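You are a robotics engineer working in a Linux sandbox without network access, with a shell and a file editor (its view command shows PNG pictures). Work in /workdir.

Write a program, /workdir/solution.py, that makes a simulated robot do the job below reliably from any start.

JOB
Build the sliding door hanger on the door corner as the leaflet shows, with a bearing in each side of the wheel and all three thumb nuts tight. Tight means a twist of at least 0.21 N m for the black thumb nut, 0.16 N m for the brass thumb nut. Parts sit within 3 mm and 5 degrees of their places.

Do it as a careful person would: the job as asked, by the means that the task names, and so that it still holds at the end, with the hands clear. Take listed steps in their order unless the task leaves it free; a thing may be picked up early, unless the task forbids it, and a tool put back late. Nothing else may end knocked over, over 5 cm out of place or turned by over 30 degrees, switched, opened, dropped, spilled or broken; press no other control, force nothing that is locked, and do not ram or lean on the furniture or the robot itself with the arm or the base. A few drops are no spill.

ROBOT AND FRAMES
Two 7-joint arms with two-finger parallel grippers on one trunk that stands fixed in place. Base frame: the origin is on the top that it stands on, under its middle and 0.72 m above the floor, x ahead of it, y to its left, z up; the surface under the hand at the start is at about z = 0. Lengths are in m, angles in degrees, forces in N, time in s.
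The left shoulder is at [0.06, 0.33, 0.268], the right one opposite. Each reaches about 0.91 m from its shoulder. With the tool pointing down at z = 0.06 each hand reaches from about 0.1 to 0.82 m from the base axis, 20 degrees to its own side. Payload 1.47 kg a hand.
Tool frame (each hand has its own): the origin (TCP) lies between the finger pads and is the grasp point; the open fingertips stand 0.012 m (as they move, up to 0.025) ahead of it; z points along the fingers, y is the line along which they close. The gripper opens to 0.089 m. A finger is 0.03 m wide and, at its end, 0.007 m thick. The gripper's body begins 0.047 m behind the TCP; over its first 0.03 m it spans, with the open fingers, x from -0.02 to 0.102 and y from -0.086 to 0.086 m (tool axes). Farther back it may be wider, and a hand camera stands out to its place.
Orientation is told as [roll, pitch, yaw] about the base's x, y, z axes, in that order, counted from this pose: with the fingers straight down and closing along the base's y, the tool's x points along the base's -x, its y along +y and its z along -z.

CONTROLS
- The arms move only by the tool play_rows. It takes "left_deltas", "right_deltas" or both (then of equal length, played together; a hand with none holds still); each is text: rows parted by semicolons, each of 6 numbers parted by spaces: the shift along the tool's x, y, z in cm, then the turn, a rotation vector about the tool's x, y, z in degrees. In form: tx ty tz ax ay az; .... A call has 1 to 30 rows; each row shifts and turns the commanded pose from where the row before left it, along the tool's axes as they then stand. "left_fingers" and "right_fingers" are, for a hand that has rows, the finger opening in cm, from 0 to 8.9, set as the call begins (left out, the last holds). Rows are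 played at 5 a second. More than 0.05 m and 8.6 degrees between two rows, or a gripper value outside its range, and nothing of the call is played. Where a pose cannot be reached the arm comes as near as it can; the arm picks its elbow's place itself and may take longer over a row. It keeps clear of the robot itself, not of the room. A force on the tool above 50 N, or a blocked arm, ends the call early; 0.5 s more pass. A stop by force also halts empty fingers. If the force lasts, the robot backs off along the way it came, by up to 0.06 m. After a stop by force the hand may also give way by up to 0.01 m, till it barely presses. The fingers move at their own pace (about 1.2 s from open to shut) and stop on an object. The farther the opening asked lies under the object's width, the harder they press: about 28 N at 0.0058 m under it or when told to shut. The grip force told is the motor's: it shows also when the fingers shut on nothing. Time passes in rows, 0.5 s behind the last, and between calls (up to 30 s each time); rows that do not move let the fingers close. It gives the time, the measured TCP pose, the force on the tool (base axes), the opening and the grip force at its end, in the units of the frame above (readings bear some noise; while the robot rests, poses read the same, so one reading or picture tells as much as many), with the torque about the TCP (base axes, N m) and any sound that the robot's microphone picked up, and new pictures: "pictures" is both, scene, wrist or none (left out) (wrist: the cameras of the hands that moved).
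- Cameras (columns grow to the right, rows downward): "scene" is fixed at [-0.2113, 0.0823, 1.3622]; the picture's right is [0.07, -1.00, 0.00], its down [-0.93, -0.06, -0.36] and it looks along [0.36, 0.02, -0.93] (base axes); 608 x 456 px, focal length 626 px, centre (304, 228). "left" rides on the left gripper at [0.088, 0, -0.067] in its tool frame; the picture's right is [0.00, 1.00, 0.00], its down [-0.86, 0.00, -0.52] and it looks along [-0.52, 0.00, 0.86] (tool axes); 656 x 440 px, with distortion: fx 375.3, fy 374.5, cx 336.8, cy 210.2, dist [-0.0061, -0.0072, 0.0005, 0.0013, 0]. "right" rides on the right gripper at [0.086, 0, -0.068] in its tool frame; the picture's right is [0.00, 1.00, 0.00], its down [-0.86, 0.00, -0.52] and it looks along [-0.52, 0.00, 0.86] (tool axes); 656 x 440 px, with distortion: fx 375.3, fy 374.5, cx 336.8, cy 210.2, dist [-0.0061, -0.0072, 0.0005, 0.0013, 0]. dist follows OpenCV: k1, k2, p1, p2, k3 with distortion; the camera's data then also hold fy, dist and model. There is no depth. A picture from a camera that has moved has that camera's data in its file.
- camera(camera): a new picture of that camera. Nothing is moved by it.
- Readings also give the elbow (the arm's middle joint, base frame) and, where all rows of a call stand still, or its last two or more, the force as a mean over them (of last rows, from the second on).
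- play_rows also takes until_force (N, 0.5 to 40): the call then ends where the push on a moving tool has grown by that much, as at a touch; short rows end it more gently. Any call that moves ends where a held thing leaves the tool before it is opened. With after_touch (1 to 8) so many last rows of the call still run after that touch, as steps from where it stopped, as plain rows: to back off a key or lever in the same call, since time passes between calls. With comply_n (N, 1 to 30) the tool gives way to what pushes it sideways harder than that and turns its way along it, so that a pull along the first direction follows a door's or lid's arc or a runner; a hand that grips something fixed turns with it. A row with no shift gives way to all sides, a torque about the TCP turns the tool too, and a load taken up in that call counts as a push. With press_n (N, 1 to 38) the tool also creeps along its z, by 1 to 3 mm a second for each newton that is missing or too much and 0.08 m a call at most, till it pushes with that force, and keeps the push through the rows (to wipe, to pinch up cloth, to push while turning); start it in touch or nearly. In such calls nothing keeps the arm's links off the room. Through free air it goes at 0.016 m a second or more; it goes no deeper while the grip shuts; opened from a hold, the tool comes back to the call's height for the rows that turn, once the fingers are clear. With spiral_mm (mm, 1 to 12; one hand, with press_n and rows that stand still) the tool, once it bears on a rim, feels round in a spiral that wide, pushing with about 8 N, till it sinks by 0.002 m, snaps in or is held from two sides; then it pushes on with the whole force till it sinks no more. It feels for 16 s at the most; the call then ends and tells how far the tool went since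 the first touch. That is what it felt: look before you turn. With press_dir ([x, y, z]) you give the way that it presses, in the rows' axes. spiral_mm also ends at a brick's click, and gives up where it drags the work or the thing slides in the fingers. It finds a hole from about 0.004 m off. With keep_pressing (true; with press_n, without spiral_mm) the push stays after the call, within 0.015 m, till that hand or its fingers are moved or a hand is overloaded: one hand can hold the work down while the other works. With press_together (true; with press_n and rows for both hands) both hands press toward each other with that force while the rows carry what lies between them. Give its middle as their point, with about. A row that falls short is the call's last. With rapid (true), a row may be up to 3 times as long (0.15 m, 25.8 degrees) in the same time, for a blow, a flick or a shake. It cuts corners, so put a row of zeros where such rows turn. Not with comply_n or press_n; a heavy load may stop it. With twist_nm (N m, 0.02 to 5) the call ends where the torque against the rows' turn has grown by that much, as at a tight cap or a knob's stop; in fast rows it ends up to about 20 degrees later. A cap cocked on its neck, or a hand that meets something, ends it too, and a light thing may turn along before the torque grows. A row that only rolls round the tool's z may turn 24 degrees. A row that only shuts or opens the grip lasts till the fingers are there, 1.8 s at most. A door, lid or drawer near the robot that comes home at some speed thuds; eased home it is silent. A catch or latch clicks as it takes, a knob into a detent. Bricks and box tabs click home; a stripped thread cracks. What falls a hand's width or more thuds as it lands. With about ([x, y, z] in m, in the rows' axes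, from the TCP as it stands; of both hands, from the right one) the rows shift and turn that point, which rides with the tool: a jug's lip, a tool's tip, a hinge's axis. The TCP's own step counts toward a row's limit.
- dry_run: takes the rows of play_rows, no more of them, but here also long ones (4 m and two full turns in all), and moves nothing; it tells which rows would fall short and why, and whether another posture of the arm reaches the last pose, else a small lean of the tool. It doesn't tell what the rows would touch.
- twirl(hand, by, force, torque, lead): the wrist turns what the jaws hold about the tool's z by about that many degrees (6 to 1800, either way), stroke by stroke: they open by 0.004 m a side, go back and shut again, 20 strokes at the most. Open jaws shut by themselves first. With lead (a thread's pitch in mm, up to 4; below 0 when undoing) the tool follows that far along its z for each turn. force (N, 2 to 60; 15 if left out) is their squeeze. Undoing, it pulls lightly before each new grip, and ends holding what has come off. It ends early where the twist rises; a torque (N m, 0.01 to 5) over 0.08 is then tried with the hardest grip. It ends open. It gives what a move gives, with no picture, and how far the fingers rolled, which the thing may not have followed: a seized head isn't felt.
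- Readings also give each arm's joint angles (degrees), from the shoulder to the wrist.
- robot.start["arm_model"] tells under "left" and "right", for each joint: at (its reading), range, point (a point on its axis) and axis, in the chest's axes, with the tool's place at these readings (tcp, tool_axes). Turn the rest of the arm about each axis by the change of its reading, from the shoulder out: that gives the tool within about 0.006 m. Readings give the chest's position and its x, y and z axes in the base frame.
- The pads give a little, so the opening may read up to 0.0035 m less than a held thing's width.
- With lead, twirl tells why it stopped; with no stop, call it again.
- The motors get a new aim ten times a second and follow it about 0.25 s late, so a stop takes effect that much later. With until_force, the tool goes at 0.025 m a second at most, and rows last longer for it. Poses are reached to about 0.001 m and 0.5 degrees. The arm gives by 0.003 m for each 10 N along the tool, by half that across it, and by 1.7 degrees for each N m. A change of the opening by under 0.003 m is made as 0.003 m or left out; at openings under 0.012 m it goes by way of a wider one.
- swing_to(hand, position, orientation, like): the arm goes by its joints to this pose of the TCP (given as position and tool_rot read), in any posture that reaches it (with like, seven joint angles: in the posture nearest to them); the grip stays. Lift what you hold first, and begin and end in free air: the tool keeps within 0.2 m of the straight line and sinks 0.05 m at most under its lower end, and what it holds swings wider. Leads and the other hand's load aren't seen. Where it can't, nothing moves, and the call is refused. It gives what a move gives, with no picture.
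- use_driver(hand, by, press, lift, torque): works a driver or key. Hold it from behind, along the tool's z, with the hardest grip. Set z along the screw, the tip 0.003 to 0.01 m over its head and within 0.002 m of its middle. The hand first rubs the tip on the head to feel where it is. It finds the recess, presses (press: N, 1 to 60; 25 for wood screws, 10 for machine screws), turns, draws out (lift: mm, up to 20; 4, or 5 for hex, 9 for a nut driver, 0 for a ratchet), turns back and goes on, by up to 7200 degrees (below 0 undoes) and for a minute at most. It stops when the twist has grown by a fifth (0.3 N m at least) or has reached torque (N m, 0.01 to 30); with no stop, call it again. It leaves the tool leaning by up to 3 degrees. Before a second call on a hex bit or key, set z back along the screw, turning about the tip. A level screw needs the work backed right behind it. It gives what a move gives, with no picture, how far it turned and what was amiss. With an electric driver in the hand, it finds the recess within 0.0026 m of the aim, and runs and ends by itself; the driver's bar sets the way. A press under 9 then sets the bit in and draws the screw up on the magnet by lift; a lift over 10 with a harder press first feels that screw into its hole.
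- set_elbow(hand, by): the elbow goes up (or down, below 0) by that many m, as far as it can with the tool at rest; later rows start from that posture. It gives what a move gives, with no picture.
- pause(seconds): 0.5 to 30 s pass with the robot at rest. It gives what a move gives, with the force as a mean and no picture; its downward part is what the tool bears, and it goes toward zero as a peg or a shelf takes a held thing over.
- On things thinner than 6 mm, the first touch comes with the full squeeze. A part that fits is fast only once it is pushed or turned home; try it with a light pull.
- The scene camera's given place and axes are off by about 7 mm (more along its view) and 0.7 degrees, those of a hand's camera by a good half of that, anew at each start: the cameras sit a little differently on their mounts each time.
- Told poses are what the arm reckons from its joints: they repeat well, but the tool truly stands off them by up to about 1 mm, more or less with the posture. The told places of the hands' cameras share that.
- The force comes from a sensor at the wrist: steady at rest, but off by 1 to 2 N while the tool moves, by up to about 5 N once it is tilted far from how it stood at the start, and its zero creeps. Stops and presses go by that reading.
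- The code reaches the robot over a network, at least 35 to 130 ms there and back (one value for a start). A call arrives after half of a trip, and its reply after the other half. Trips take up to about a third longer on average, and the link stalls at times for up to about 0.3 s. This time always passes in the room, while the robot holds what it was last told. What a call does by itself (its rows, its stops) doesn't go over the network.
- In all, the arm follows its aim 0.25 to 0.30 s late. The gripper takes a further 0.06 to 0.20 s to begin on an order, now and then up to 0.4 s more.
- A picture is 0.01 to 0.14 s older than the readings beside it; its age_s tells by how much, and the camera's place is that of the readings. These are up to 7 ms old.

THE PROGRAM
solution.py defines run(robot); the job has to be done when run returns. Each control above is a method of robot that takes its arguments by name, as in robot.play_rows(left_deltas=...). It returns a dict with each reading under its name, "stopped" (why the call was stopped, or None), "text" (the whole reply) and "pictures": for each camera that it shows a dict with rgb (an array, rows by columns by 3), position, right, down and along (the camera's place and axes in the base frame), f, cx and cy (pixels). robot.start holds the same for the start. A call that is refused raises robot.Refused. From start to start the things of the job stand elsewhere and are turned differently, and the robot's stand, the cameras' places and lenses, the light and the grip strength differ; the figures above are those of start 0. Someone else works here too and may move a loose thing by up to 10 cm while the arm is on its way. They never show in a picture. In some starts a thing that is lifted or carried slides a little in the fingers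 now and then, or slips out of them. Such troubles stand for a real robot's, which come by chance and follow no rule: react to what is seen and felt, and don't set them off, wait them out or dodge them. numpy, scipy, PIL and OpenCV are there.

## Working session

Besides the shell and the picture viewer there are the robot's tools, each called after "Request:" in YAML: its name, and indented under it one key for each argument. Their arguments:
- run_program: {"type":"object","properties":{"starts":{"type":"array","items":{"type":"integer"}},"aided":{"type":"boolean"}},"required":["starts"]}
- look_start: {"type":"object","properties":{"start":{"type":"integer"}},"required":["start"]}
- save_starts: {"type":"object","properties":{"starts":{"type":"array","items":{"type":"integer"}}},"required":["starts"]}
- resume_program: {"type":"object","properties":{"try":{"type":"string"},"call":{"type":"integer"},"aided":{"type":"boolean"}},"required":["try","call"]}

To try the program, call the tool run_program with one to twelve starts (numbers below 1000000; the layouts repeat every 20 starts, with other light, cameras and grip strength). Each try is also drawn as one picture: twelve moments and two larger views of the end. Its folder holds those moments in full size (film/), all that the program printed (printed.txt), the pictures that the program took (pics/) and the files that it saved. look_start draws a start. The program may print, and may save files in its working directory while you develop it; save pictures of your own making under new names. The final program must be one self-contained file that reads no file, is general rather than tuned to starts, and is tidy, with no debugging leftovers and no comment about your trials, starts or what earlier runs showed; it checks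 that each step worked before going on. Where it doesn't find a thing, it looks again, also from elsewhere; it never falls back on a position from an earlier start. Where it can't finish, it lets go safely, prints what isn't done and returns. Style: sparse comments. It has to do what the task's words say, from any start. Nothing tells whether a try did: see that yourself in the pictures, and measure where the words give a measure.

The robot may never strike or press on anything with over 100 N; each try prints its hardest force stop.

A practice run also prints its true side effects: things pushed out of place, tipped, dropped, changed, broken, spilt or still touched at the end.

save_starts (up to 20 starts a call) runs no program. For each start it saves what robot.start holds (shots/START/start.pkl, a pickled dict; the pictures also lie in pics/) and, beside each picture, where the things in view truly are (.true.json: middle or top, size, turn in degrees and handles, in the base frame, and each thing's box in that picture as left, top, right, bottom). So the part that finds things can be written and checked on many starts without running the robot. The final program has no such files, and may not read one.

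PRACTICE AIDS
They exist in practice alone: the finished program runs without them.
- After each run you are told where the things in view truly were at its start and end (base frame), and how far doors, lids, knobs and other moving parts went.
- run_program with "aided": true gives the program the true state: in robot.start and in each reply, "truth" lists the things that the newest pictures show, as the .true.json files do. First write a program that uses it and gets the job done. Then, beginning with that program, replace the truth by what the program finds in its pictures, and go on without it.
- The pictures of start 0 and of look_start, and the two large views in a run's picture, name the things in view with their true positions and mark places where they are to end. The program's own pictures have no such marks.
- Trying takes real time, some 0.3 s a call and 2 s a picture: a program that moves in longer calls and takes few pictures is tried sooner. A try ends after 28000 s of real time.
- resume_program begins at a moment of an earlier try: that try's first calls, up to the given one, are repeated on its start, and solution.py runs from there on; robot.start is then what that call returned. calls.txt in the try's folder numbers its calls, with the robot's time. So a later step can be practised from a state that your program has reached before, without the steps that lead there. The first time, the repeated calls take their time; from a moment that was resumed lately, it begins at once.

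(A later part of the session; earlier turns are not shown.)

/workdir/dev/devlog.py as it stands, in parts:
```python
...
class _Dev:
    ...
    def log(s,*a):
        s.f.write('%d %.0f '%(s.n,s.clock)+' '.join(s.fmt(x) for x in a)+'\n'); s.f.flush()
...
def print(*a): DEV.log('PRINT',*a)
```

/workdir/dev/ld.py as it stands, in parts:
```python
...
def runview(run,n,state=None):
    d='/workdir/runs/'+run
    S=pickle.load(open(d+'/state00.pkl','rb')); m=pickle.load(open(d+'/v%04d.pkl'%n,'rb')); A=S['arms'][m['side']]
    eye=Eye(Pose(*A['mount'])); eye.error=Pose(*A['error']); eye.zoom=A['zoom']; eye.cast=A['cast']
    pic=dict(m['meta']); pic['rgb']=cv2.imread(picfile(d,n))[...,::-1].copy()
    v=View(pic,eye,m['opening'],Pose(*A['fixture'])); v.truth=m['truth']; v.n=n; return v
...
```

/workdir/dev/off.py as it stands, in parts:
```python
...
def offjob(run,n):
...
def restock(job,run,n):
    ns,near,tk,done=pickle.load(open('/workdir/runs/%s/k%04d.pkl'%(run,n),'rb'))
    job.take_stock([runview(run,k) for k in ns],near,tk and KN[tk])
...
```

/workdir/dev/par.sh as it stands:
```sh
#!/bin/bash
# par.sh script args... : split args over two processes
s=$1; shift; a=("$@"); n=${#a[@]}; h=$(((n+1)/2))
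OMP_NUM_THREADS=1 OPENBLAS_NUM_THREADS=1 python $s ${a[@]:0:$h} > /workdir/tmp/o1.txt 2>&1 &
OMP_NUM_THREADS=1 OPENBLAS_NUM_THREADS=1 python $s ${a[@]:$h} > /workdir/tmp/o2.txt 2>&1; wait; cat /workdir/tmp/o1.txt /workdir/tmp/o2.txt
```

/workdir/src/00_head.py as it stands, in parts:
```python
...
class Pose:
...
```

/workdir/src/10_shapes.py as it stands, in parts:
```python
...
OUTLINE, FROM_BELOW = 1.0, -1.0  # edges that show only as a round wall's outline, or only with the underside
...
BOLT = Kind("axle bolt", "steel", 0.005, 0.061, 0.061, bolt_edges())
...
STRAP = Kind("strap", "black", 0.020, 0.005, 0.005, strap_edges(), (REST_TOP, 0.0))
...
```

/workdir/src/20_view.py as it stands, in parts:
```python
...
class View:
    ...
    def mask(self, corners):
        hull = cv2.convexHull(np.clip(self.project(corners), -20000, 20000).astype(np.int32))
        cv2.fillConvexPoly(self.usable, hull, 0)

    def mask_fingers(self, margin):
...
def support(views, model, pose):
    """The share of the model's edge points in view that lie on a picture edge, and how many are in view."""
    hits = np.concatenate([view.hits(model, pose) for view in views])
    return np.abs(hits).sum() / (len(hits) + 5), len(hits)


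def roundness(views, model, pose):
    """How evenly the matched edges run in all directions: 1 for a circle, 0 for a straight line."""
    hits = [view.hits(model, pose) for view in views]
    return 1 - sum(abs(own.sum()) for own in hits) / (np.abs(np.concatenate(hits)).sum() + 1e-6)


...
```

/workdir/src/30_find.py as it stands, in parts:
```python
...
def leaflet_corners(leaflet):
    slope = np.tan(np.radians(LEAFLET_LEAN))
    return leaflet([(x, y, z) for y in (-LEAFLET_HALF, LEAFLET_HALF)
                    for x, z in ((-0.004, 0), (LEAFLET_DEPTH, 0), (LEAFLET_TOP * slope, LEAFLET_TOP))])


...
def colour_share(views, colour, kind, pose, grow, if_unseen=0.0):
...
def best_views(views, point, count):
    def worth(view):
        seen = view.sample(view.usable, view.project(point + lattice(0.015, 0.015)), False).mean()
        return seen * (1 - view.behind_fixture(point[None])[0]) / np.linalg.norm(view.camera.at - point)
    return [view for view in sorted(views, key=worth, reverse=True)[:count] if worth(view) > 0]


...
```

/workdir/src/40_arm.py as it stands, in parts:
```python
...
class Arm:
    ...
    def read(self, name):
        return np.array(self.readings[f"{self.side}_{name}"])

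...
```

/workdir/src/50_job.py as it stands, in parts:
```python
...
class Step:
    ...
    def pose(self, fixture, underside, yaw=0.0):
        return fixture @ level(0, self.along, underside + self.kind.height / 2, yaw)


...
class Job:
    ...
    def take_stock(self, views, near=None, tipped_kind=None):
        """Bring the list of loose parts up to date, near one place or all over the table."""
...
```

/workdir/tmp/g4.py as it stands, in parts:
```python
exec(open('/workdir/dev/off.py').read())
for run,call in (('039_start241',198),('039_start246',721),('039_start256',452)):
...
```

View /workdir/runs/039_start243/film.png

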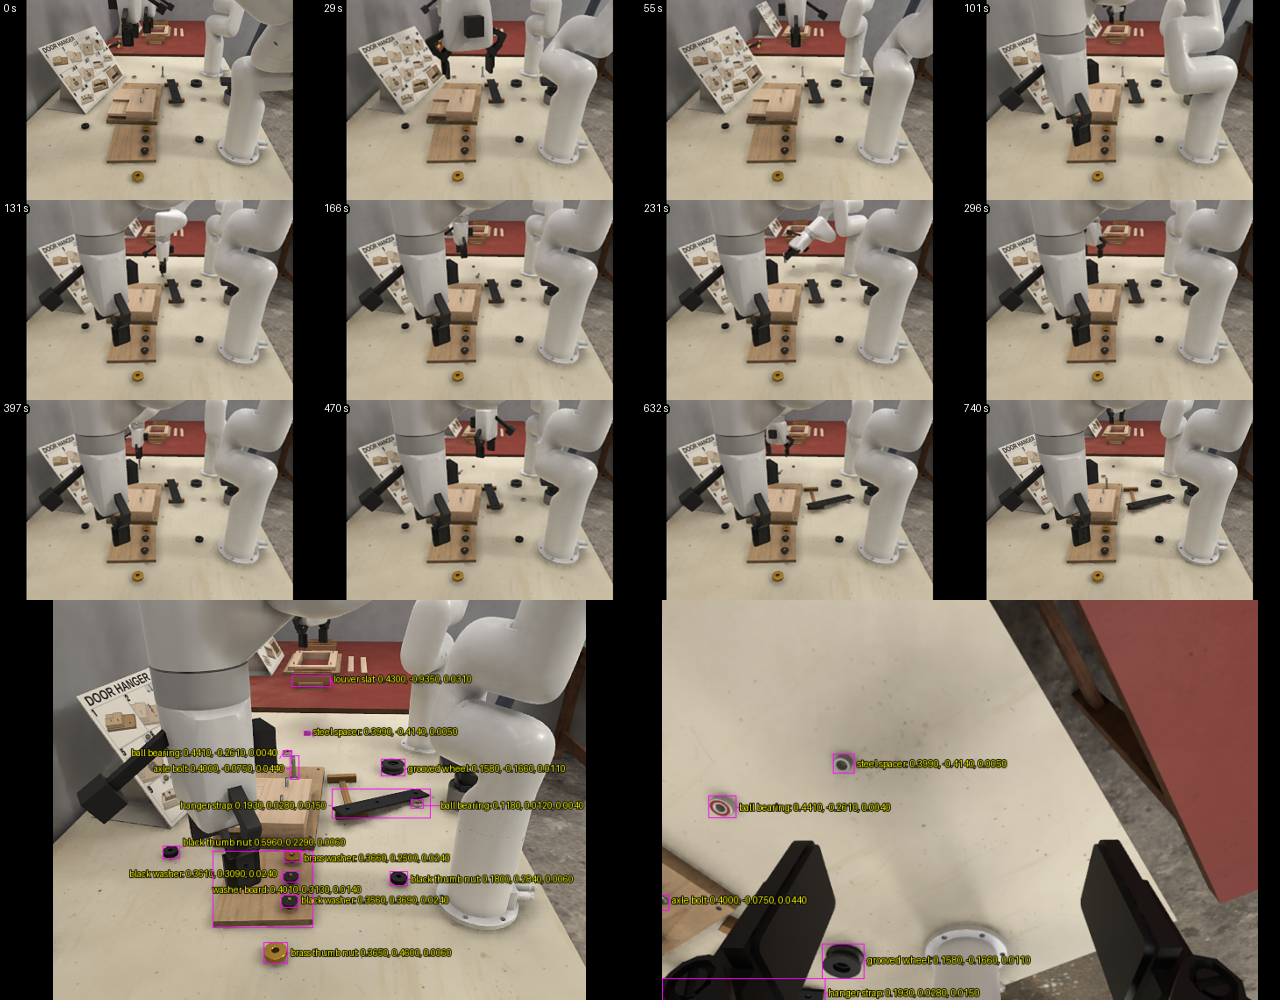

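```bash
cd /workdir; for s in 241 243 245 246 250 251 253 256; do echo "== $s"; grep " stock " runs/039_start$s/log.txt | python3 -c "
import sys,re
for l in sys.stdin:
    n=l.split()[0]
    b=re.findall(r'axle bolt.{0,3}\[([^\]]*)\].{0,3}?(\d+).{0,3}?(0\.\d+)',l)
    if len(b)>1 or (b and float(b[0][2])<0.5): print(n,[(' '.join('%.3f'%float(x) for x in p.split()),t,s[:4]) for p,t,s in b])
"; done; grep " stock " runs/039_start243/log.txt | sed -n 3p | cut -c1-400
```

```text
== 241
== 243
== 245
== 246
== 250
== 251
== 253
== 256
110 175 stock [('bearing', [0.49, -0.248, 0.004], 0, 0.81), ('strap', [0.27, -0.064, 0.021], 1, 0.74), ('spacer', [0.398, -0.414, 0.005], 0, 0.74), ('wheel', [0.157, -0.165, 0.012], 0, 0.68), ('axle bolt', [0.359, -0.272, 0.007], 86, 0.59), ('bearing', [0.137, -0.007, 0.005], 0, 0.56)]Traceback (most recent call last):
  File "<string>", line 6, in <module>
    if len(b)>1 or (b and float(b[0][2])<0.5): print(n,[(' '.join('%.3f'%float(x) for x in p.split()),t,s[:4]) for p,t,s in b])
                                                         ~~~~~~~~^^^^^^^^^^^^^^^^^^^^^^^^^^^^^^^^^^^^
  File "<string>", line 6, in <genexpr>
    if len(b)>1 or (b and float(b[0][2])<0.5): print(n,[(' '.join('%.3f'%float(x) for x in p.split()),t,s[:4]) for p,t,s in b])
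                                                                         ~~~~~^^^
ValueError: could not convert string to float: '0.289,'
Traceback (most recent call last):
  File "<string>", line 6, in <module>
    if len(b)>1 or (b and float(b[0][2])<0.5): print(n,[(' '.join('%.3f'%float(x) for x in p.split()),t,s[:4]) for p,t,s in b])
                                                         ~~~~~~~~^^^^^^^^^^^^^^^^^^^^^^^^^^^^^^^^^^^^
  File "<string>", line 6, in <genexpr>
    if len(b)>1 or (b and float(b[0][2])<0.5): print(n,[(' '.join('%.3f'%float(x) for x in p.split()),t,s[:4]) for p,t,s in b])
                                                                         ~~~~~^^^
ValueError: could not convert string to float: '0.495,'
Traceback (most recent call last):
  File "<string>", line 6, in <module>
    if len(b)>1 or (b and float(b[0][2])<0.5): print(n,[(' '.join('%.3f'%float(x) for x in p.split()),t,s[:4]) for p,t,s in b])
                                                         ~~~~~~~~^^^^^^^^^^^^^^^^^^^^^^^^^^^^^^^^^^^^
  File "<string>", line 6, in <genexpr>
    if len(b)>1 or (b and float(b[0][2])<0.5): print(n,[(' '.join('%.3f'%float(x) for x in p.split()),t,s[:4]) for p,t,s in b])
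                                                                         ~~~~~^^^
ValueError: could not convert string to float: '0.361,'
Traceback (most recent call last):
  File "<string>", line 6, in <module>
    if len(b)>1 or (b and float(b[0][2])<0.5): print(n,[(' '.join('%.3f'%float(x) for x in p.split()),t,s[:4]) for p,t,s in b])
                                                         ~~~~~~~~^^^^^^^^^^^^^^^^^^^^^^^^^^^^^^^^^^^^
  File "<string>", line 6, in <genexpr>
    if len(b)>1 or (b and float(b[0][2])<0.5): print(n,[(' '.join('%.3f'%float(x) for x in p.split()),t,s[:4]) for p,t,s in b])
                                                                         ~~~~~^^^
ValueError: could not convert string to float: '0.368,'
Traceback (most recent call last):
  File "<string>", line 6, in <module>
    if len(b)>1 or (b and float(b[0][2])<0.5): print(n,[(' '.join('%.3f'%float(x) for x in p.split()),t,s[:4]) for p,t,s in b])
                                                         ~~~~~~~~^^^^^^^^^^^^^^^^^^^^^^^^^^^^^^^^^^^^
  File "<string>", line 6, in <genexpr>
    if len(b)>1 or (b and float(b[0][2])<0.5): print(n,[(' '.join('%.3f'%float(x) for x in p.split()),t,s[:4]) for p,t,s in b])
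                                                                         ~~~~~^^^
ValueError: could not convert string to float: '0.398,'
Traceback (most recent call last):
  File "<string>", line 6, in <module>
    if len(b)>1 or (b and float(b[0][2])<0.5): print(n,[(' '.join('%.3f'%float(x) for x in p.split()),t,s[:4]) for p,t,s in b])
                                                         ~~~~~~~~^^^^^^^^^^^^^^^^^^^^^^^^^^^^^^^^^^^^
  File "<string>", line 6, in <genexpr>
    if len(b)>1 or (b and float(b[0][2])<0.5): print(n,[(' '.join('%.3f'%float(x) for x in p.split()),t,s[:4]) for p,t,s in b])
                                                                         ~~~~~^^^
ValueError: could not convert string to float: '0.426,'
Traceback (most recent call last):
  File "<string>", line 6, in <module>
    if len(b)>1 or (b and float(b[0][2])<0.5): print(n,[(' '.join('%.3f'%float(x) for x in p.split()),t,s[:4]) for p,t,s in b])
                                                         ~~~~~~~~^^^^^^^^^^^^^^^^^^^^^^^^^^^^^^^^^^^^
  File "<string>", line 6, in <genexpr>
    if len(b)>1 or (b and float(b[0][2])<0.5): print(n,[(' '.join('%.3f'%float(x) for x in p.split()),t,s[:4]) for p,t,s in b])
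                                                                         ~~~~~^^^
ValueError: could not convert string to float: '0.325,'
Traceback (most recent call last):
  File "<string>", line 6, in <module>
    if len(b)>1 or (b and float(b[0][2])<0.5): print(n,[(' '.join('%.3f'%float(x) for x in p.split()),t,s[:4]) for p,t,s in b])
                                                         ~~~~~~~~^^^^^^^^^^^^^^^^^^^^^^^^^^^^^^^^^^^^
  File "<string>", line 6, in <genexpr>
    if len(b)>1 or (b and float(b[0][2])<0.5): print(n,[(' '.join('%.3f'%float(x) for x in p.split()),t,s[:4]) for p,t,s in b])
                                                                         ~~~~~^^^
ValueError: could not convert string to float: '0.152,'
```

```bash
cd /workdir; cat > tmp/bl.py <<'E'
import sys,glob
for f in sorted(sum([glob.glob('/workdir/runs/%s*/log.txt'%r) for r in sys.argv[2:]],[])):
    print('==',f.split('/')[-2])
    for l in open(f):
        if ' stock [' in l:
            n=l.split()[0]
            try: L=eval(l[l.index('['):].replace('np.float64',''))
            except Exception: continue
            b=[x[1:] for x in L if x[0]==sys.argv[1]]
            if len(b)>1 or (b and b[0][2]<0.5): print(n,b)
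E
python tmp/bl.py 'axle bolt' 039
```

```text
== 039_start241
110 [([0.289, -0.024, 0.007], 84, 0.49), ([-0.027, -0.07, 0.024], 80, 0.39)]
154 [([0.281, -0.099, 0.007], 85, 0.62), ([0.252, 0.127, 0.043], 1, 0.37)]
177 [([0.248, 0.125, 0.03], 0, 0.34)]
198 [([0.281, -0.1, 0.007], 85, 0.63), ([0.252, 0.129, 0.042], 2, 0.35)]
244 [([0.281, -0.099, 0.007], 85, 0.61), ([0.251, 0.13, 0.042], 2, 0.36), ([0.243, 0.042, 0.022], 90, 0.34)]
267 [([0.25, 0.124, 0.031], 0, 0.35)]
288 [([0.281, -0.1, 0.007], 85, 0.6), ([0.251, 0.129, 0.042], 3, 0.36)]
332 [([0.281, -0.099, 0.007], 85, 0.63), ([0.253, 0.128, 0.042], 0, 0.37), ([0.244, 0.05, 0.022], 90, 0.33)]
376 [([0.282, -0.099, 0.007], 85, 0.63), ([0.252, 0.127, 0.043], 1, 0.37)]
399 [([0.253, 0.128, 0.043], 0, 0.35)]
420 [([0.281, -0.099, 0.007], 85, 0.58), ([0.252, 0.128, 0.042], 1, 0.37)]
464 [([0.282, -0.099, 0.007], 85, 0.6), ([0.107, -0.279, 0.009], 81, 0.46), ([0.252, 0.129, 0.042], 2, 0.35), ([0.246, 0.08, 0.022], 90, 0.35)]
542 [([0.281, -0.1, 0.007], 86, 0.58), ([0.251, 0.129, 0.043], 3, 0.36)]
586 [([0.281, -0.099, 0.007], 85, 0.6), ([0.251, 0.129, 0.042], 2, 0.36), ([0.245, 0.082, 0.016], 86, 0.35)]
630 [([0.282, -0.1, 0.007], 85, 0.59), ([0.246, 0.076, 0.022], 89, 0.36), ([0.252, 0.127, 0.043], 0, 0.34)]
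674 [([0.281, -0.099, 0.007], 85, 0.58), ([0.252, 0.128, 0.043], 0, 0.36)]
== 039_start243
172 [([0.495, -0.327, 0.006], 82, 0.5), ([0.293, -0.049, 0.021], 87, 0.47), ([0.3, -0.101, 0.02], 88, 0.47), ([0.471, -0.116, 0.008], 83, 0.34)]
312 [([0.463, -0.32, 0.008], 85, 0.68), ([0.245, 0.052, 0.011], 87, 0.42)]
== 039_start245
163 [([0.361, -0.359, 0.007], 85, 0.62), ([0.221, -0.182, 0.016], 86, 0.42), ([0.246, -0.106, 0.01], 89, 0.41)]
231 [([0.374, -0.174, 0.023], 89, 0.58), ([0.271, 0.033, 0.019], 80, 0.39)]
294 [([0.416, -0.235, 0.023], 89, 0.54), ([0.242, -0.155, 0.018], 87, 0.43), ([0.352, -0.574, 0.031], 14, 0.36)]
== 039_start246
110 [([0.368, -0.362, 0.007], 85, 0.63), ([0.195, -0.15, 0.01], 86, 0.35)]
170 [([0.406, -0.327, 0.008], 86, 0.41)]
197 [([0.404, -0.325, 0.005], 89, 0.42), ([0.225, -0.17, 0.01], 88, 0.34)]
243 [([0.407, -0.325, 0.011], 76, 0.64), ([0.148, 0.036, 0.015], 83, 0.44), ([-0.075, 0.353, 0.021], 83, 0.38)]
281 [([0.405, -0.325, 0.008], 83, 0.43)]
333 [([0.406, -0.327, 0.009], 83, 0.41)]
404 [([0.408, -0.325, 0.011], 75, 0.65), ([0.147, 0.035, 0.014], 88, 0.47), ([-0.078, 0.359, 0.019], 79, 0.35)]
633 [([0.361, -0.104, 0.023], 89, 0.54), ([0.461, -0.36, 0.03], 33, 0.38)]
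677 [([0.44, -0.256, 0.007], 85, 0.67), ([0.221, -0.183, 0.019], 87, 0.43), ([0.237, -0.035, 0.098], 16, 0.35), ([0.202, -0.101, 0.009], 88, 0.34)]
721 [([0.44, -0.259, 0.007], 85, 0.65), ([0.222, -0.181, 0.017], 85, 0.4), ([0.237, -0.036, 0.098], 17, 0.34)]
765 [([0.441, -0.259, 0.007], 85, 0.65), ([0.219, -0.182, 0.017], 88, 0.4)]
809 [([0.44, -0.259, 0.007], 85, 0.65), ([0.224, -0.182, 0.019], 82, 0.4)]
826 [([0.638, -0.455, 0.042], 0, 0.34)]
847 [([0.461, -0.22, 0.007], 85, 0.59), ([0.216, -0.182, 0.016], 89, 0.36), ([0.638, -0.455, 0.042], 0, 0.34)]
== 039_start250
112 [([0.398, -0.203, 0.025], 85, 0.63), ([0.216, -0.142, 0.006], 85, 0.51), ([0.231, -0.237, 0.016], 87, 0.44)]
159 [([0.226, -0.105, 0.043], 0, 0.34)]
188 [([0.331, -0.243, 0.022], 88, 0.42)]
265 [([0.378, -0.399, 0.007], 85, 0.65), ([0.231, -0.242, 0.016], 86, 0.44), ([0.633, -0.554, 0.042], 0, 0.34)]
== 039_start251
111 [([0.426, -0.163, 0.007], 85, 0.58), ([0.225, 0.078, 0.007], 81, 0.44), ([0.216, 0.005, 0.011], 81, 0.42)]
125 [([0.629, -0.373, 0.043], 0, 0.34)]
146 [([0.426, -0.163, 0.007], 85, 0.63), ([0.216, 0.083, 0.004], 87, 0.52), ([0.207, 0.036, 0.002], 83, 0.42), ([0.614, -0.356, 0.058], 2, 0.36)]
196 [([0.356, -0.192, 0.015], 85, 0.36)]
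== 039_start253
126 [([0.325, -0.246, 0.007], 85, 0.59), ([0.241, -0.124, 0.022], 85, 0.45)]
198 [([0.381, -0.135, 0.025], 85, 0.57), ([0.592, -0.389, 0.064], 11, 0.36)]
242 [([0.481, -0.3, 0.007], 85, 0.69), ([0.233, -0.116, 0.008], 87, 0.36), ([0.427, -0.165, 0.011], 90, 0.36)]
367 [([0.634, -0.432, 0.031], 0, 0.33)]
388 [([0.479, -0.3, 0.007], 85, 0.65), ([0.42, -0.165, 0.011], 90, 0.38)]
== 039_start256
112 [([0.152, -0.048, 0.006], 88, 0.55), ([0.401, -0.456, 0.034], 9, 0.35)]
141 [([0.279, -0.197, 0.018], 86, 0.39)]
329 [([0.292, -0.112, 0.025], 85, 0.64), ([0.154, 0.029, 0.01], 88, 0.52), ([0.168, 0.08, 0.029], 17, 0.33)]
355 [([0.586, -0.428, 0.031], 0, 0.35)]
384 [([0.118, 0.288, 0.01], 85, 0.35)]
434 [([0.587, -0.433, 0.031], 0, 0.33)]
452 [([0.441, -0.281, 0.007], 85, 0.68), ([0.163, -0.029, 0.018], 81, 0.5)]
510 [([0.448, -0.283, 0.006], 82, 0.62), ([0.229, -0.317, 0.033], 13, 0.35)]
533 [([0.588, -0.433, 0.03], 0, 0.33)]
551 [([0.433, -0.28, 0.007], 85, 0.65), ([0.163, -0.031, 0.015], 90, 0.38)]
592 [([0.441, -0.28, 0.007], 85, 0.68), ([0.164, -0.03, 0.016], 84, 0.47)]
```

```bash
cd /workdir; cat dev/ld.py | head -40; cat > tmp/fb.py <<'E'
exec(open('/workdir/dev/off.py').read())
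out=[]
for item in sys.argv[1:]:
    run,call=item.split(':'); run='039_start'+run; call=int(call)
    job=offjob(run,0); job.loose=[p for p in job.loose if p.kind is STRAP]
    ns,near,tk,done=pickle.load(open('/workdir/runs/%s/k%04d.pkl'%(run,call),'rb'))
    views=[runview(run,k) for k in ns]
    job.done=[]; job.take_stock(views,near,BOLT)
    for p in job.loose:
        if p.kind is BOLT: out.append((run,call,ns,p.pose.at,p.pose.axes,p.score))
pickle.dump(out,open('/workdir/tmp/fb_%s.pkl'%sys.argv[1].replace(':','_'),'wb')); print(len(out))
E
time dev/par.sh tmp/fb.py 241:110 241:244 241:464 243:172 243:312 245:163 245:231 245:294 246:110 246:170 246:243 246:404 246:633 246:677 250:112 250:188 250:265 251:111 251:146 251:196 253:126 253:198 253:242 256:112 256:141 256:329 256:452 256:592
```

```text
import sys,glob,pickle,time
exec(''.join(open(f).read() for f in sorted(glob.glob('/workdir/src/[0-3]*.py'))))
np.set_printoptions(precision=2,suppress=True,linewidth=200)
def ldview(fn,eyes):
    r=pickle.load(open(fn,'rb')); h=list(r['pictures'])[0]; st=r['state']
    if eyes[h].mount is None: eyes[h].mount=Pose(np.array(st[h+'_position']),turn('xyz',st[h+'_tool_rot'])@FINGERS_DOWN).inverse()@told_place(r['pictures'][h])
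    v=View(r['pictures'][h],eyes[h],st[h+'_opening']); v.hand=h; v.truth=r.get('truth'); return v
def ldsurvey(s):
    eyes={'left':Eye(None),'right':Eye(None)}
    return [ldview(f,eyes) for f in sorted(glob.glob('/workdir/data/%d/s*.pkl'%s))],eyes
def draw(v,items,k=1.5):
    im=cv2.resize(np.clip(v.image,0,255).astype(np.uint8),None,fx=k,fy=k,interpolation=cv2.INTER_CUBIC)
    m=cv2.resize(v.usable,im.shape[1::-1],interpolation=cv2.INTER_NEAREST); im[m==0]=im[m==0]//2+np.array([0,0,90],np.uint8)
    for model,pose in items:
        for q in (v.visible(model,pose)[1]+.5)*k-.5:
            if abs(q).max()<5000: cv2.circle(im,(int(q[0]*16),int(q[1]*16)),14,(255,0,0),-1,cv2.LINE_AA,4)
    return im
def sheet(ims,n,fn='/workdir/tmp/a.png'):
    ims=list(ims); ims+=[0*ims[0]]*(-len(ims)%n)
    cv2.imwrite(fn,np.vstack([np.hstack(ims[i:i+n]) for i in range(0,len(ims),n)])[...,::-1])
def calib(s,verbose=False):
    vs,eyes=ldsurvey(s)
    for h in eyes: learn_cast([v for v in vs if v.hand==h])
    f0=find_fixture(vs); fs=[]
    for h in eyes:
        hv=[v for v in vs if v.hand==h]; f=calibrate(hv,f0); fs.append(f); e=eyes[h].error
        if verbose: print(s,h[0],f0.at[:2]*1e3,f0.yaw,f.at[:2]*1e3,round(f.yaw,2),e.at*1e3,np.degrees(Rotation.from_matrix(e.axes).as_rotvec()),np.array(support(hv,FIXTURE_EDGES,f)))
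    f=level(*(fs[0].at+fs[1].at)/2,(fs[0].yaw+fs[1].yaw)/2)
    for v in vs: v.fixture=f
    return vs,f
def truths(s):
    T=[]
    L=[t for f in glob.glob('/workdir/data/%d/s*.pkl'%s) for t in pickle.load(open(f,'rb'))['truth']]
    for t in L:
        if not any(u['name']==t['name'] and np.linalg.norm(np.subtract(u['centre'],t['centre']))<0.01 for u in T): T.append(t)
    return T
NAMES={'axle bolt':BOLT,'ball bearing':BEARING,'grooved wheel':WHEEL,'steel spacer':SPACER,'hanger strap':STRAP,'black washer':BLACK_WASHER,'brass washer':BRASS_WASHER,'black thumb nut':BLACK_NUT,'brass thumb nut':BRASS_NUT}
def prep(s):
    import os
    fn='/workdir/tmp/cal%d.pkl'%s
Still running in the background as job /tmp/bash_jobs.1000/477dbf81009b (pid 11480).
```

```bash
cd /workdir; tail -8 /tmp/bash_jobs.1000/477dbf81009b/stdout; cat /tmp/bash_jobs.1000/477dbf81009b/stderr | tail -4; cat > tmp/fb2.py <<'E'
exec(open('/workdir/dev/off.py').read())
out=sum([pickle.load(open(f,'rb')) for f in sorted(glob.glob('/workdir/tmp/fb_*.pkl'))],[])
E=BOLT.edges; head=E[E[:,2]<-0.02]; tip=E[E[:,2]>0.029]; shank=E[E[:,9]==OUTLINE]
last=None
for run,call,ns,at,axes,score in out:
    if (run,call)!=last:
        job=offjob(run,0); views=[runview(run,k) for k in ns]; last=(run,call)
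        for v in views: v.mask_fingers(0.003); v.mask(leaflet_corners(job.leaflet))
    pose=Pose(at,axes); near=best_views(views,at,5)
    f=[support(near,m,pose)[0] for m in (E,head,shank,tip)]
    cs=[colour_share(near,c,BOLT,pose,-0.002) for c in ('steel','black','wood')]
    print(run[-3:],call,at.round(3).tolist(),round(pose.tilt),'%.2f'%score,'all/head/shank/tip',np.array(f),'round %.2f %.2f'%(roundness(near,E,pose),roundness(near,head,pose)),np.array(cs))
E
python tmp/fb2.py
```

```text
        if not any(u['name']==t['name'] and np.linalg.norm(np.subtract(u['centre'],t['centre']))<0.01 for u in T): T.append(t)
    return T
NAMES={'axle bolt':BOLT,'ball bearing':BEARING,'grooved wheel':WHEEL,'steel spacer':SPACER,'hanger strap':STRAP,'black washer':BLACK_WASHER,'brass washer':BRASS_WASHER,'black thumb nut':BLACK_NUT,'brass thumb nut':BRASS_NUT}
def prep(s):
    import os
    fn='/workdir/tmp/cal%d.pkl'%s
33
27

real	9m40.311s
user	18m59.434s
sys	0m1.030s
241 110 [0.289, -0.024, 0.007] 84 0.49 all/head/shank/tip [0.45 0.39 0.48 0.43] round 0.69 0.51 [0.63 0.33 0.  ]
241 110 [-0.027, -0.07, 0.024] 80 0.39 all/head/shank/tip [0.35 0.42 0.33 0.12] round 0.77 0.16 [0.31 0.17 0.23]
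241 244 [0.281, -0.099, 0.007] 85 0.61 all/head/shank/tip [0.58 0.48 0.68 0.5 ] round 0.71 0.65 [0.59 0.33 0.  ]
241 244 [0.251, 0.13, 0.042] 2 0.36 all/head/shank/tip [0.36 0.46 0.16 0.  ] round 0.84 0.84 [0.42 0.28 0.36]
241 244 [0.243, 0.042, 0.022] 90 0.34 all/head/shank/tip [0.33 0.12 0.47 0.07] round 0.21 0.52 [0.31 0.39 0.17]
241 464 [0.282, -0.099, 0.007] 85 0.60 all/head/shank/tip [0.6  0.52 0.68 0.5 ] round 0.70 0.68 [0.61 0.4  0.  ]
241 464 [0.107, -0.279, 0.009] 81 0.46 all/head/shank/tip [0.32 0.09 0.5  0.11] round 0.23 0.08 [0.5  0.03 0.  ]
241 464 [0.252, 0.129, 0.042] 2 0.35 all/head/shank/tip [0.35 0.47 0.13 0.  ] round 0.79 0.80 [0.38 0.27 0.34]
241 464 [0.246, 0.08, 0.022] 90 0.35 all/head/shank/tip [0.33 0.1  0.45 0.09] round 0.19 0.25 [0.36 0.47 0.3 ]
243 172 [0.495, -0.327, 0.006] 82 0.50 all/head/shank/tip [0.48 0.45 0.51 0.33] round 0.77 0.21 [0.7 0.4 0. ]
243 172 [0.293, -0.049, 0.021] 87 0.47 all/head/shank/tip [0.39 0.19 0.5  0.35] round 0.31 0.40 [0.31 0.5  0.33]
243 172 [0.3, -0.101, 0.02] 88 0.47 all/head/shank/tip [0.41 0.23 0.52 0.26] round 0.34 0.37 [0.27 0.42 0.39]Traceback (most recent call last):
  File "/workdir/tmp/fb2.py", line 10, in <module>
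    f=[support(near,m,pose)[0] for m in (E,head,shank,tip)]
       ~~~~~~~^^^^^^^^^^^^^
  File "<string>", line 385, in support
ValueError: need at least one array to concatenate
```

```bash
cd /workdir; sed -i 's/    f=\[support/    if not near or pose.tilt<50: continue\n    f=[support/' tmp/fb2.py; python tmp/fb2.py | sed 's/all.head.shank.tip//'
```

```text
241 110 [0.289, -0.024, 0.007] 84 0.49  [0.45 0.39 0.48 0.43] round 0.69 0.51 [0.63 0.33 0.  ]
241 110 [-0.027, -0.07, 0.024] 80 0.39  [0.35 0.42 0.33 0.12] round 0.77 0.16 [0.31 0.17 0.23]
241 244 [0.281, -0.099, 0.007] 85 0.61  [0.58 0.48 0.68 0.5 ] round 0.71 0.65 [0.59 0.33 0.  ]
241 244 [0.243, 0.042, 0.022] 90 0.34  [0.33 0.12 0.47 0.07] round 0.21 0.52 [0.31 0.39 0.17]
241 464 [0.282, -0.099, 0.007] 85 0.60  [0.6  0.52 0.68 0.5 ] round 0.70 0.68 [0.61 0.4  0.  ]
241 464 [0.107, -0.279, 0.009] 81 0.46  [0.32 0.09 0.5  0.11] round 0.23 0.08 [0.5  0.03 0.  ]
241 464 [0.246, 0.08, 0.022] 90 0.35  [0.33 0.1  0.45 0.09] round 0.19 0.25 [0.36 0.47 0.3 ]
243 172 [0.495, -0.327, 0.006] 82 0.50  [0.48 0.45 0.51 0.33] round 0.77 0.21 [0.7 0.4 0. ]
243 172 [0.293, -0.049, 0.021] 87 0.47  [0.39 0.19 0.5  0.35] round 0.31 0.40 [0.31 0.5  0.33]
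243 172 [0.3, -0.101, 0.02] 88 0.47  [0.41 0.23 0.52 0.26] round 0.34 0.37 [0.27 0.42 0.39]
243 312 [0.463, -0.32, 0.008] 85 0.68  [0.64 0.5  0.67 0.71] round 0.43 0.71 [0.97 0.27 0.  ]
245 163 [0.361, -0.359, 0.007] 85 0.62  [0.59 0.43 0.71 0.58] round 0.70 0.66 [0.84 0.43 0.  ]
245 163 [0.221, -0.182, 0.016] 86 0.42  [0.3  0.19 0.41 0.07] round 0.44 0.57 [0.63 0.41 0.  ]
245 231 [0.374, -0.174, 0.023] 89 0.58  [0.58 0.5  0.64 0.53] round 0.77 0.57 [0.43 0.32 0.  ]
245 231 [0.271, 0.033, 0.019] 80 0.39  [0.35 0.35 0.36 0.11] round 0.54 0.77 [0.19 0.14 0.63]
245 294 [0.416, -0.235, 0.023] 89 0.54  [0.54 0.49 0.55 0.53] round 0.75 0.59 [0.65 0.34 0.  ]
246 110 [0.368, -0.362, 0.007] 85 0.63  [0.63 0.51 0.71 0.57] round 0.73 0.51 [0.66 0.41 0.  ]
246 170 [0.406, -0.327, 0.008] 86 0.41  [0.32 0.26 0.37 0.32] round 0.75 0.33 [0.87 0.59 0.  ]
246 243 [0.407, -0.325, 0.011] 76 0.64  [0.61 0.51 0.66 0.62] round 0.69 0.52 [0.54 0.24 0.  ]
246 243 [0.148, 0.036, 0.015] 83 0.44  [0.44 0.4  0.51 0.06] round 0.51 0.46 [0.43 0.29 0.37]
246 243 [-0.075, 0.353, 0.021] 83 0.38  [0.38 0.25 0.46 0.2 ] round 0.55 0.02 [0.31 0.   0.  ]
246 404 [0.408, -0.325, 0.011] 75 0.65  [0.62 0.51 0.66 0.65] round 0.71 0.52 [0.6  0.23 0.  ]
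246 404 [0.147, 0.035, 0.014] 88 0.47  [0.47 0.41 0.57 0.1 ] round 0.49 0.34 [0.44 0.31 0.37]
246 404 [-0.078, 0.359, 0.019] 79 0.35  [0.35 0.22 0.43 0.16] round 0.48 0.00 [0.37 0.   0.  ]
246 633 [0.361, -0.104, 0.023] 89 0.54  [0.57 0.5  0.56 0.69] round 0.83 0.46 [0.59 0.35 0.  ]
246 677 [0.44, -0.256, 0.007] 85 0.67  [0.64 0.5  0.75 0.59] round 0.68 0.58 [0.65 0.37 0.  ]
246 677 [0.221, -0.183, 0.019] 87 0.43  [0.29 0.18 0.39 0.  ] round 0.29 0.30 [0.51 0.29 0.  ]
250 112 [0.398, -0.203, 0.025] 85 0.63  [0.63 0.48 0.72 0.58] round 0.65 0.60 [0.62 0.32 0.03]
250 112 [0.216, -0.142, 0.006] 85 0.51  [0.44 0.38 0.5  0.22] round 0.63 0.29 [0.37 0.69 0.59]
250 112 [0.231, -0.237, 0.016] 87 0.44  [0.42 0.32 0.56 0.27] round 0.66 0.42 [0.41 0.67 0.41]
250 188 [0.331, -0.243, 0.022] 88 0.42  [0.51 0.45 0.56 0.39] round 0.81 0.24 [0.74 0.75 0.18]
250 265 [0.378, -0.399, 0.007] 85 0.65  [0.62 0.47 0.74 0.54] round 0.62 0.61 [0.67 0.48 0.  ]
251 111 [0.426, -0.163, 0.007] 85 0.58  [0.58 0.42 0.69 0.51] round 0.70 0.32 [0.75 0.32 0.  ]
251 146 [0.426, -0.163, 0.007] 85 0.63  [0.6  0.44 0.74 0.54] round 0.68 0.60 [0.6  0.42 0.  ]
251 146 [0.216, 0.083, 0.004] 87 0.52  [0.52 0.35 0.63 0.21] round 0.34 0.52 [0.31 0.64 0.42]
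251 196 [0.356, -0.192, 0.015] 85 0.36  [0.64 0.46 0.67 0.  ] round 0.45 0.75 [0.89 0.4  0.  ]
253 126 [0.325, -0.246, 0.007] 85 0.59  [0.57 0.46 0.65 0.55] round 0.74 0.48 [0.67 0.44 0.  ]
253 126 [0.241, -0.124, 0.022] 85 0.45  [0.45 0.28 0.56 0.26] round 0.32 0.47 [0.44 0.59 0.44]
253 198 [0.381, -0.135, 0.025] 85 0.57  [0.57 0.43 0.63 0.65] round 0.75 0.60 [0.68 0.43 0.  ]
253 242 [0.481, -0.3, 0.007] 85 0.69  [0.65 0.51 0.76 0.65] round 0.76 0.59 [0.63 0.38 0.  ]
256 112 [0.152, -0.048, 0.006] 88 0.55  [0.49 0.27 0.68 0.26] round 0.42 0.30 [0.42 0.75 0.51]
256 141 [0.279, -0.197, 0.018] 86 0.39  [0.39 0.17 0.47 0.46] round 0.41 0.36 [0.59 0.33 0.32]
256 329 [0.292, -0.112, 0.025] 85 0.64  [0.63 0.51 0.73 0.57] round 0.66 0.78 [0.5  0.33 0.  ]
256 329 [0.154, 0.029, 0.01] 88 0.52  [0.45 0.24 0.53 0.41] round 0.38 0.30 [0.28 0.49 0.6 ]
256 452 [0.441, -0.281, 0.007] 85 0.68  [0.65 0.52 0.75 0.6 ] round 0.67 0.62 [0.75 0.4  0.  ]
256 452 [0.163, -0.029, 0.018] 81 0.50  [0.51 0.15 0.63 0.19] round 0.20 0.24 [0.48 0.61 0.44]
256 592 [0.441, -0.28, 0.007] 85 0.68  [0.66 0.52 0.77 0.63] round 0.72 0.50 [0.67 0.43 0.  ]
256 592 [0.164, -0.03, 0.016] 84 0.47  [0.48 0.16 0.59 0.16] round 0.20 0.23 [0.53 0.66 0.4 ]
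```

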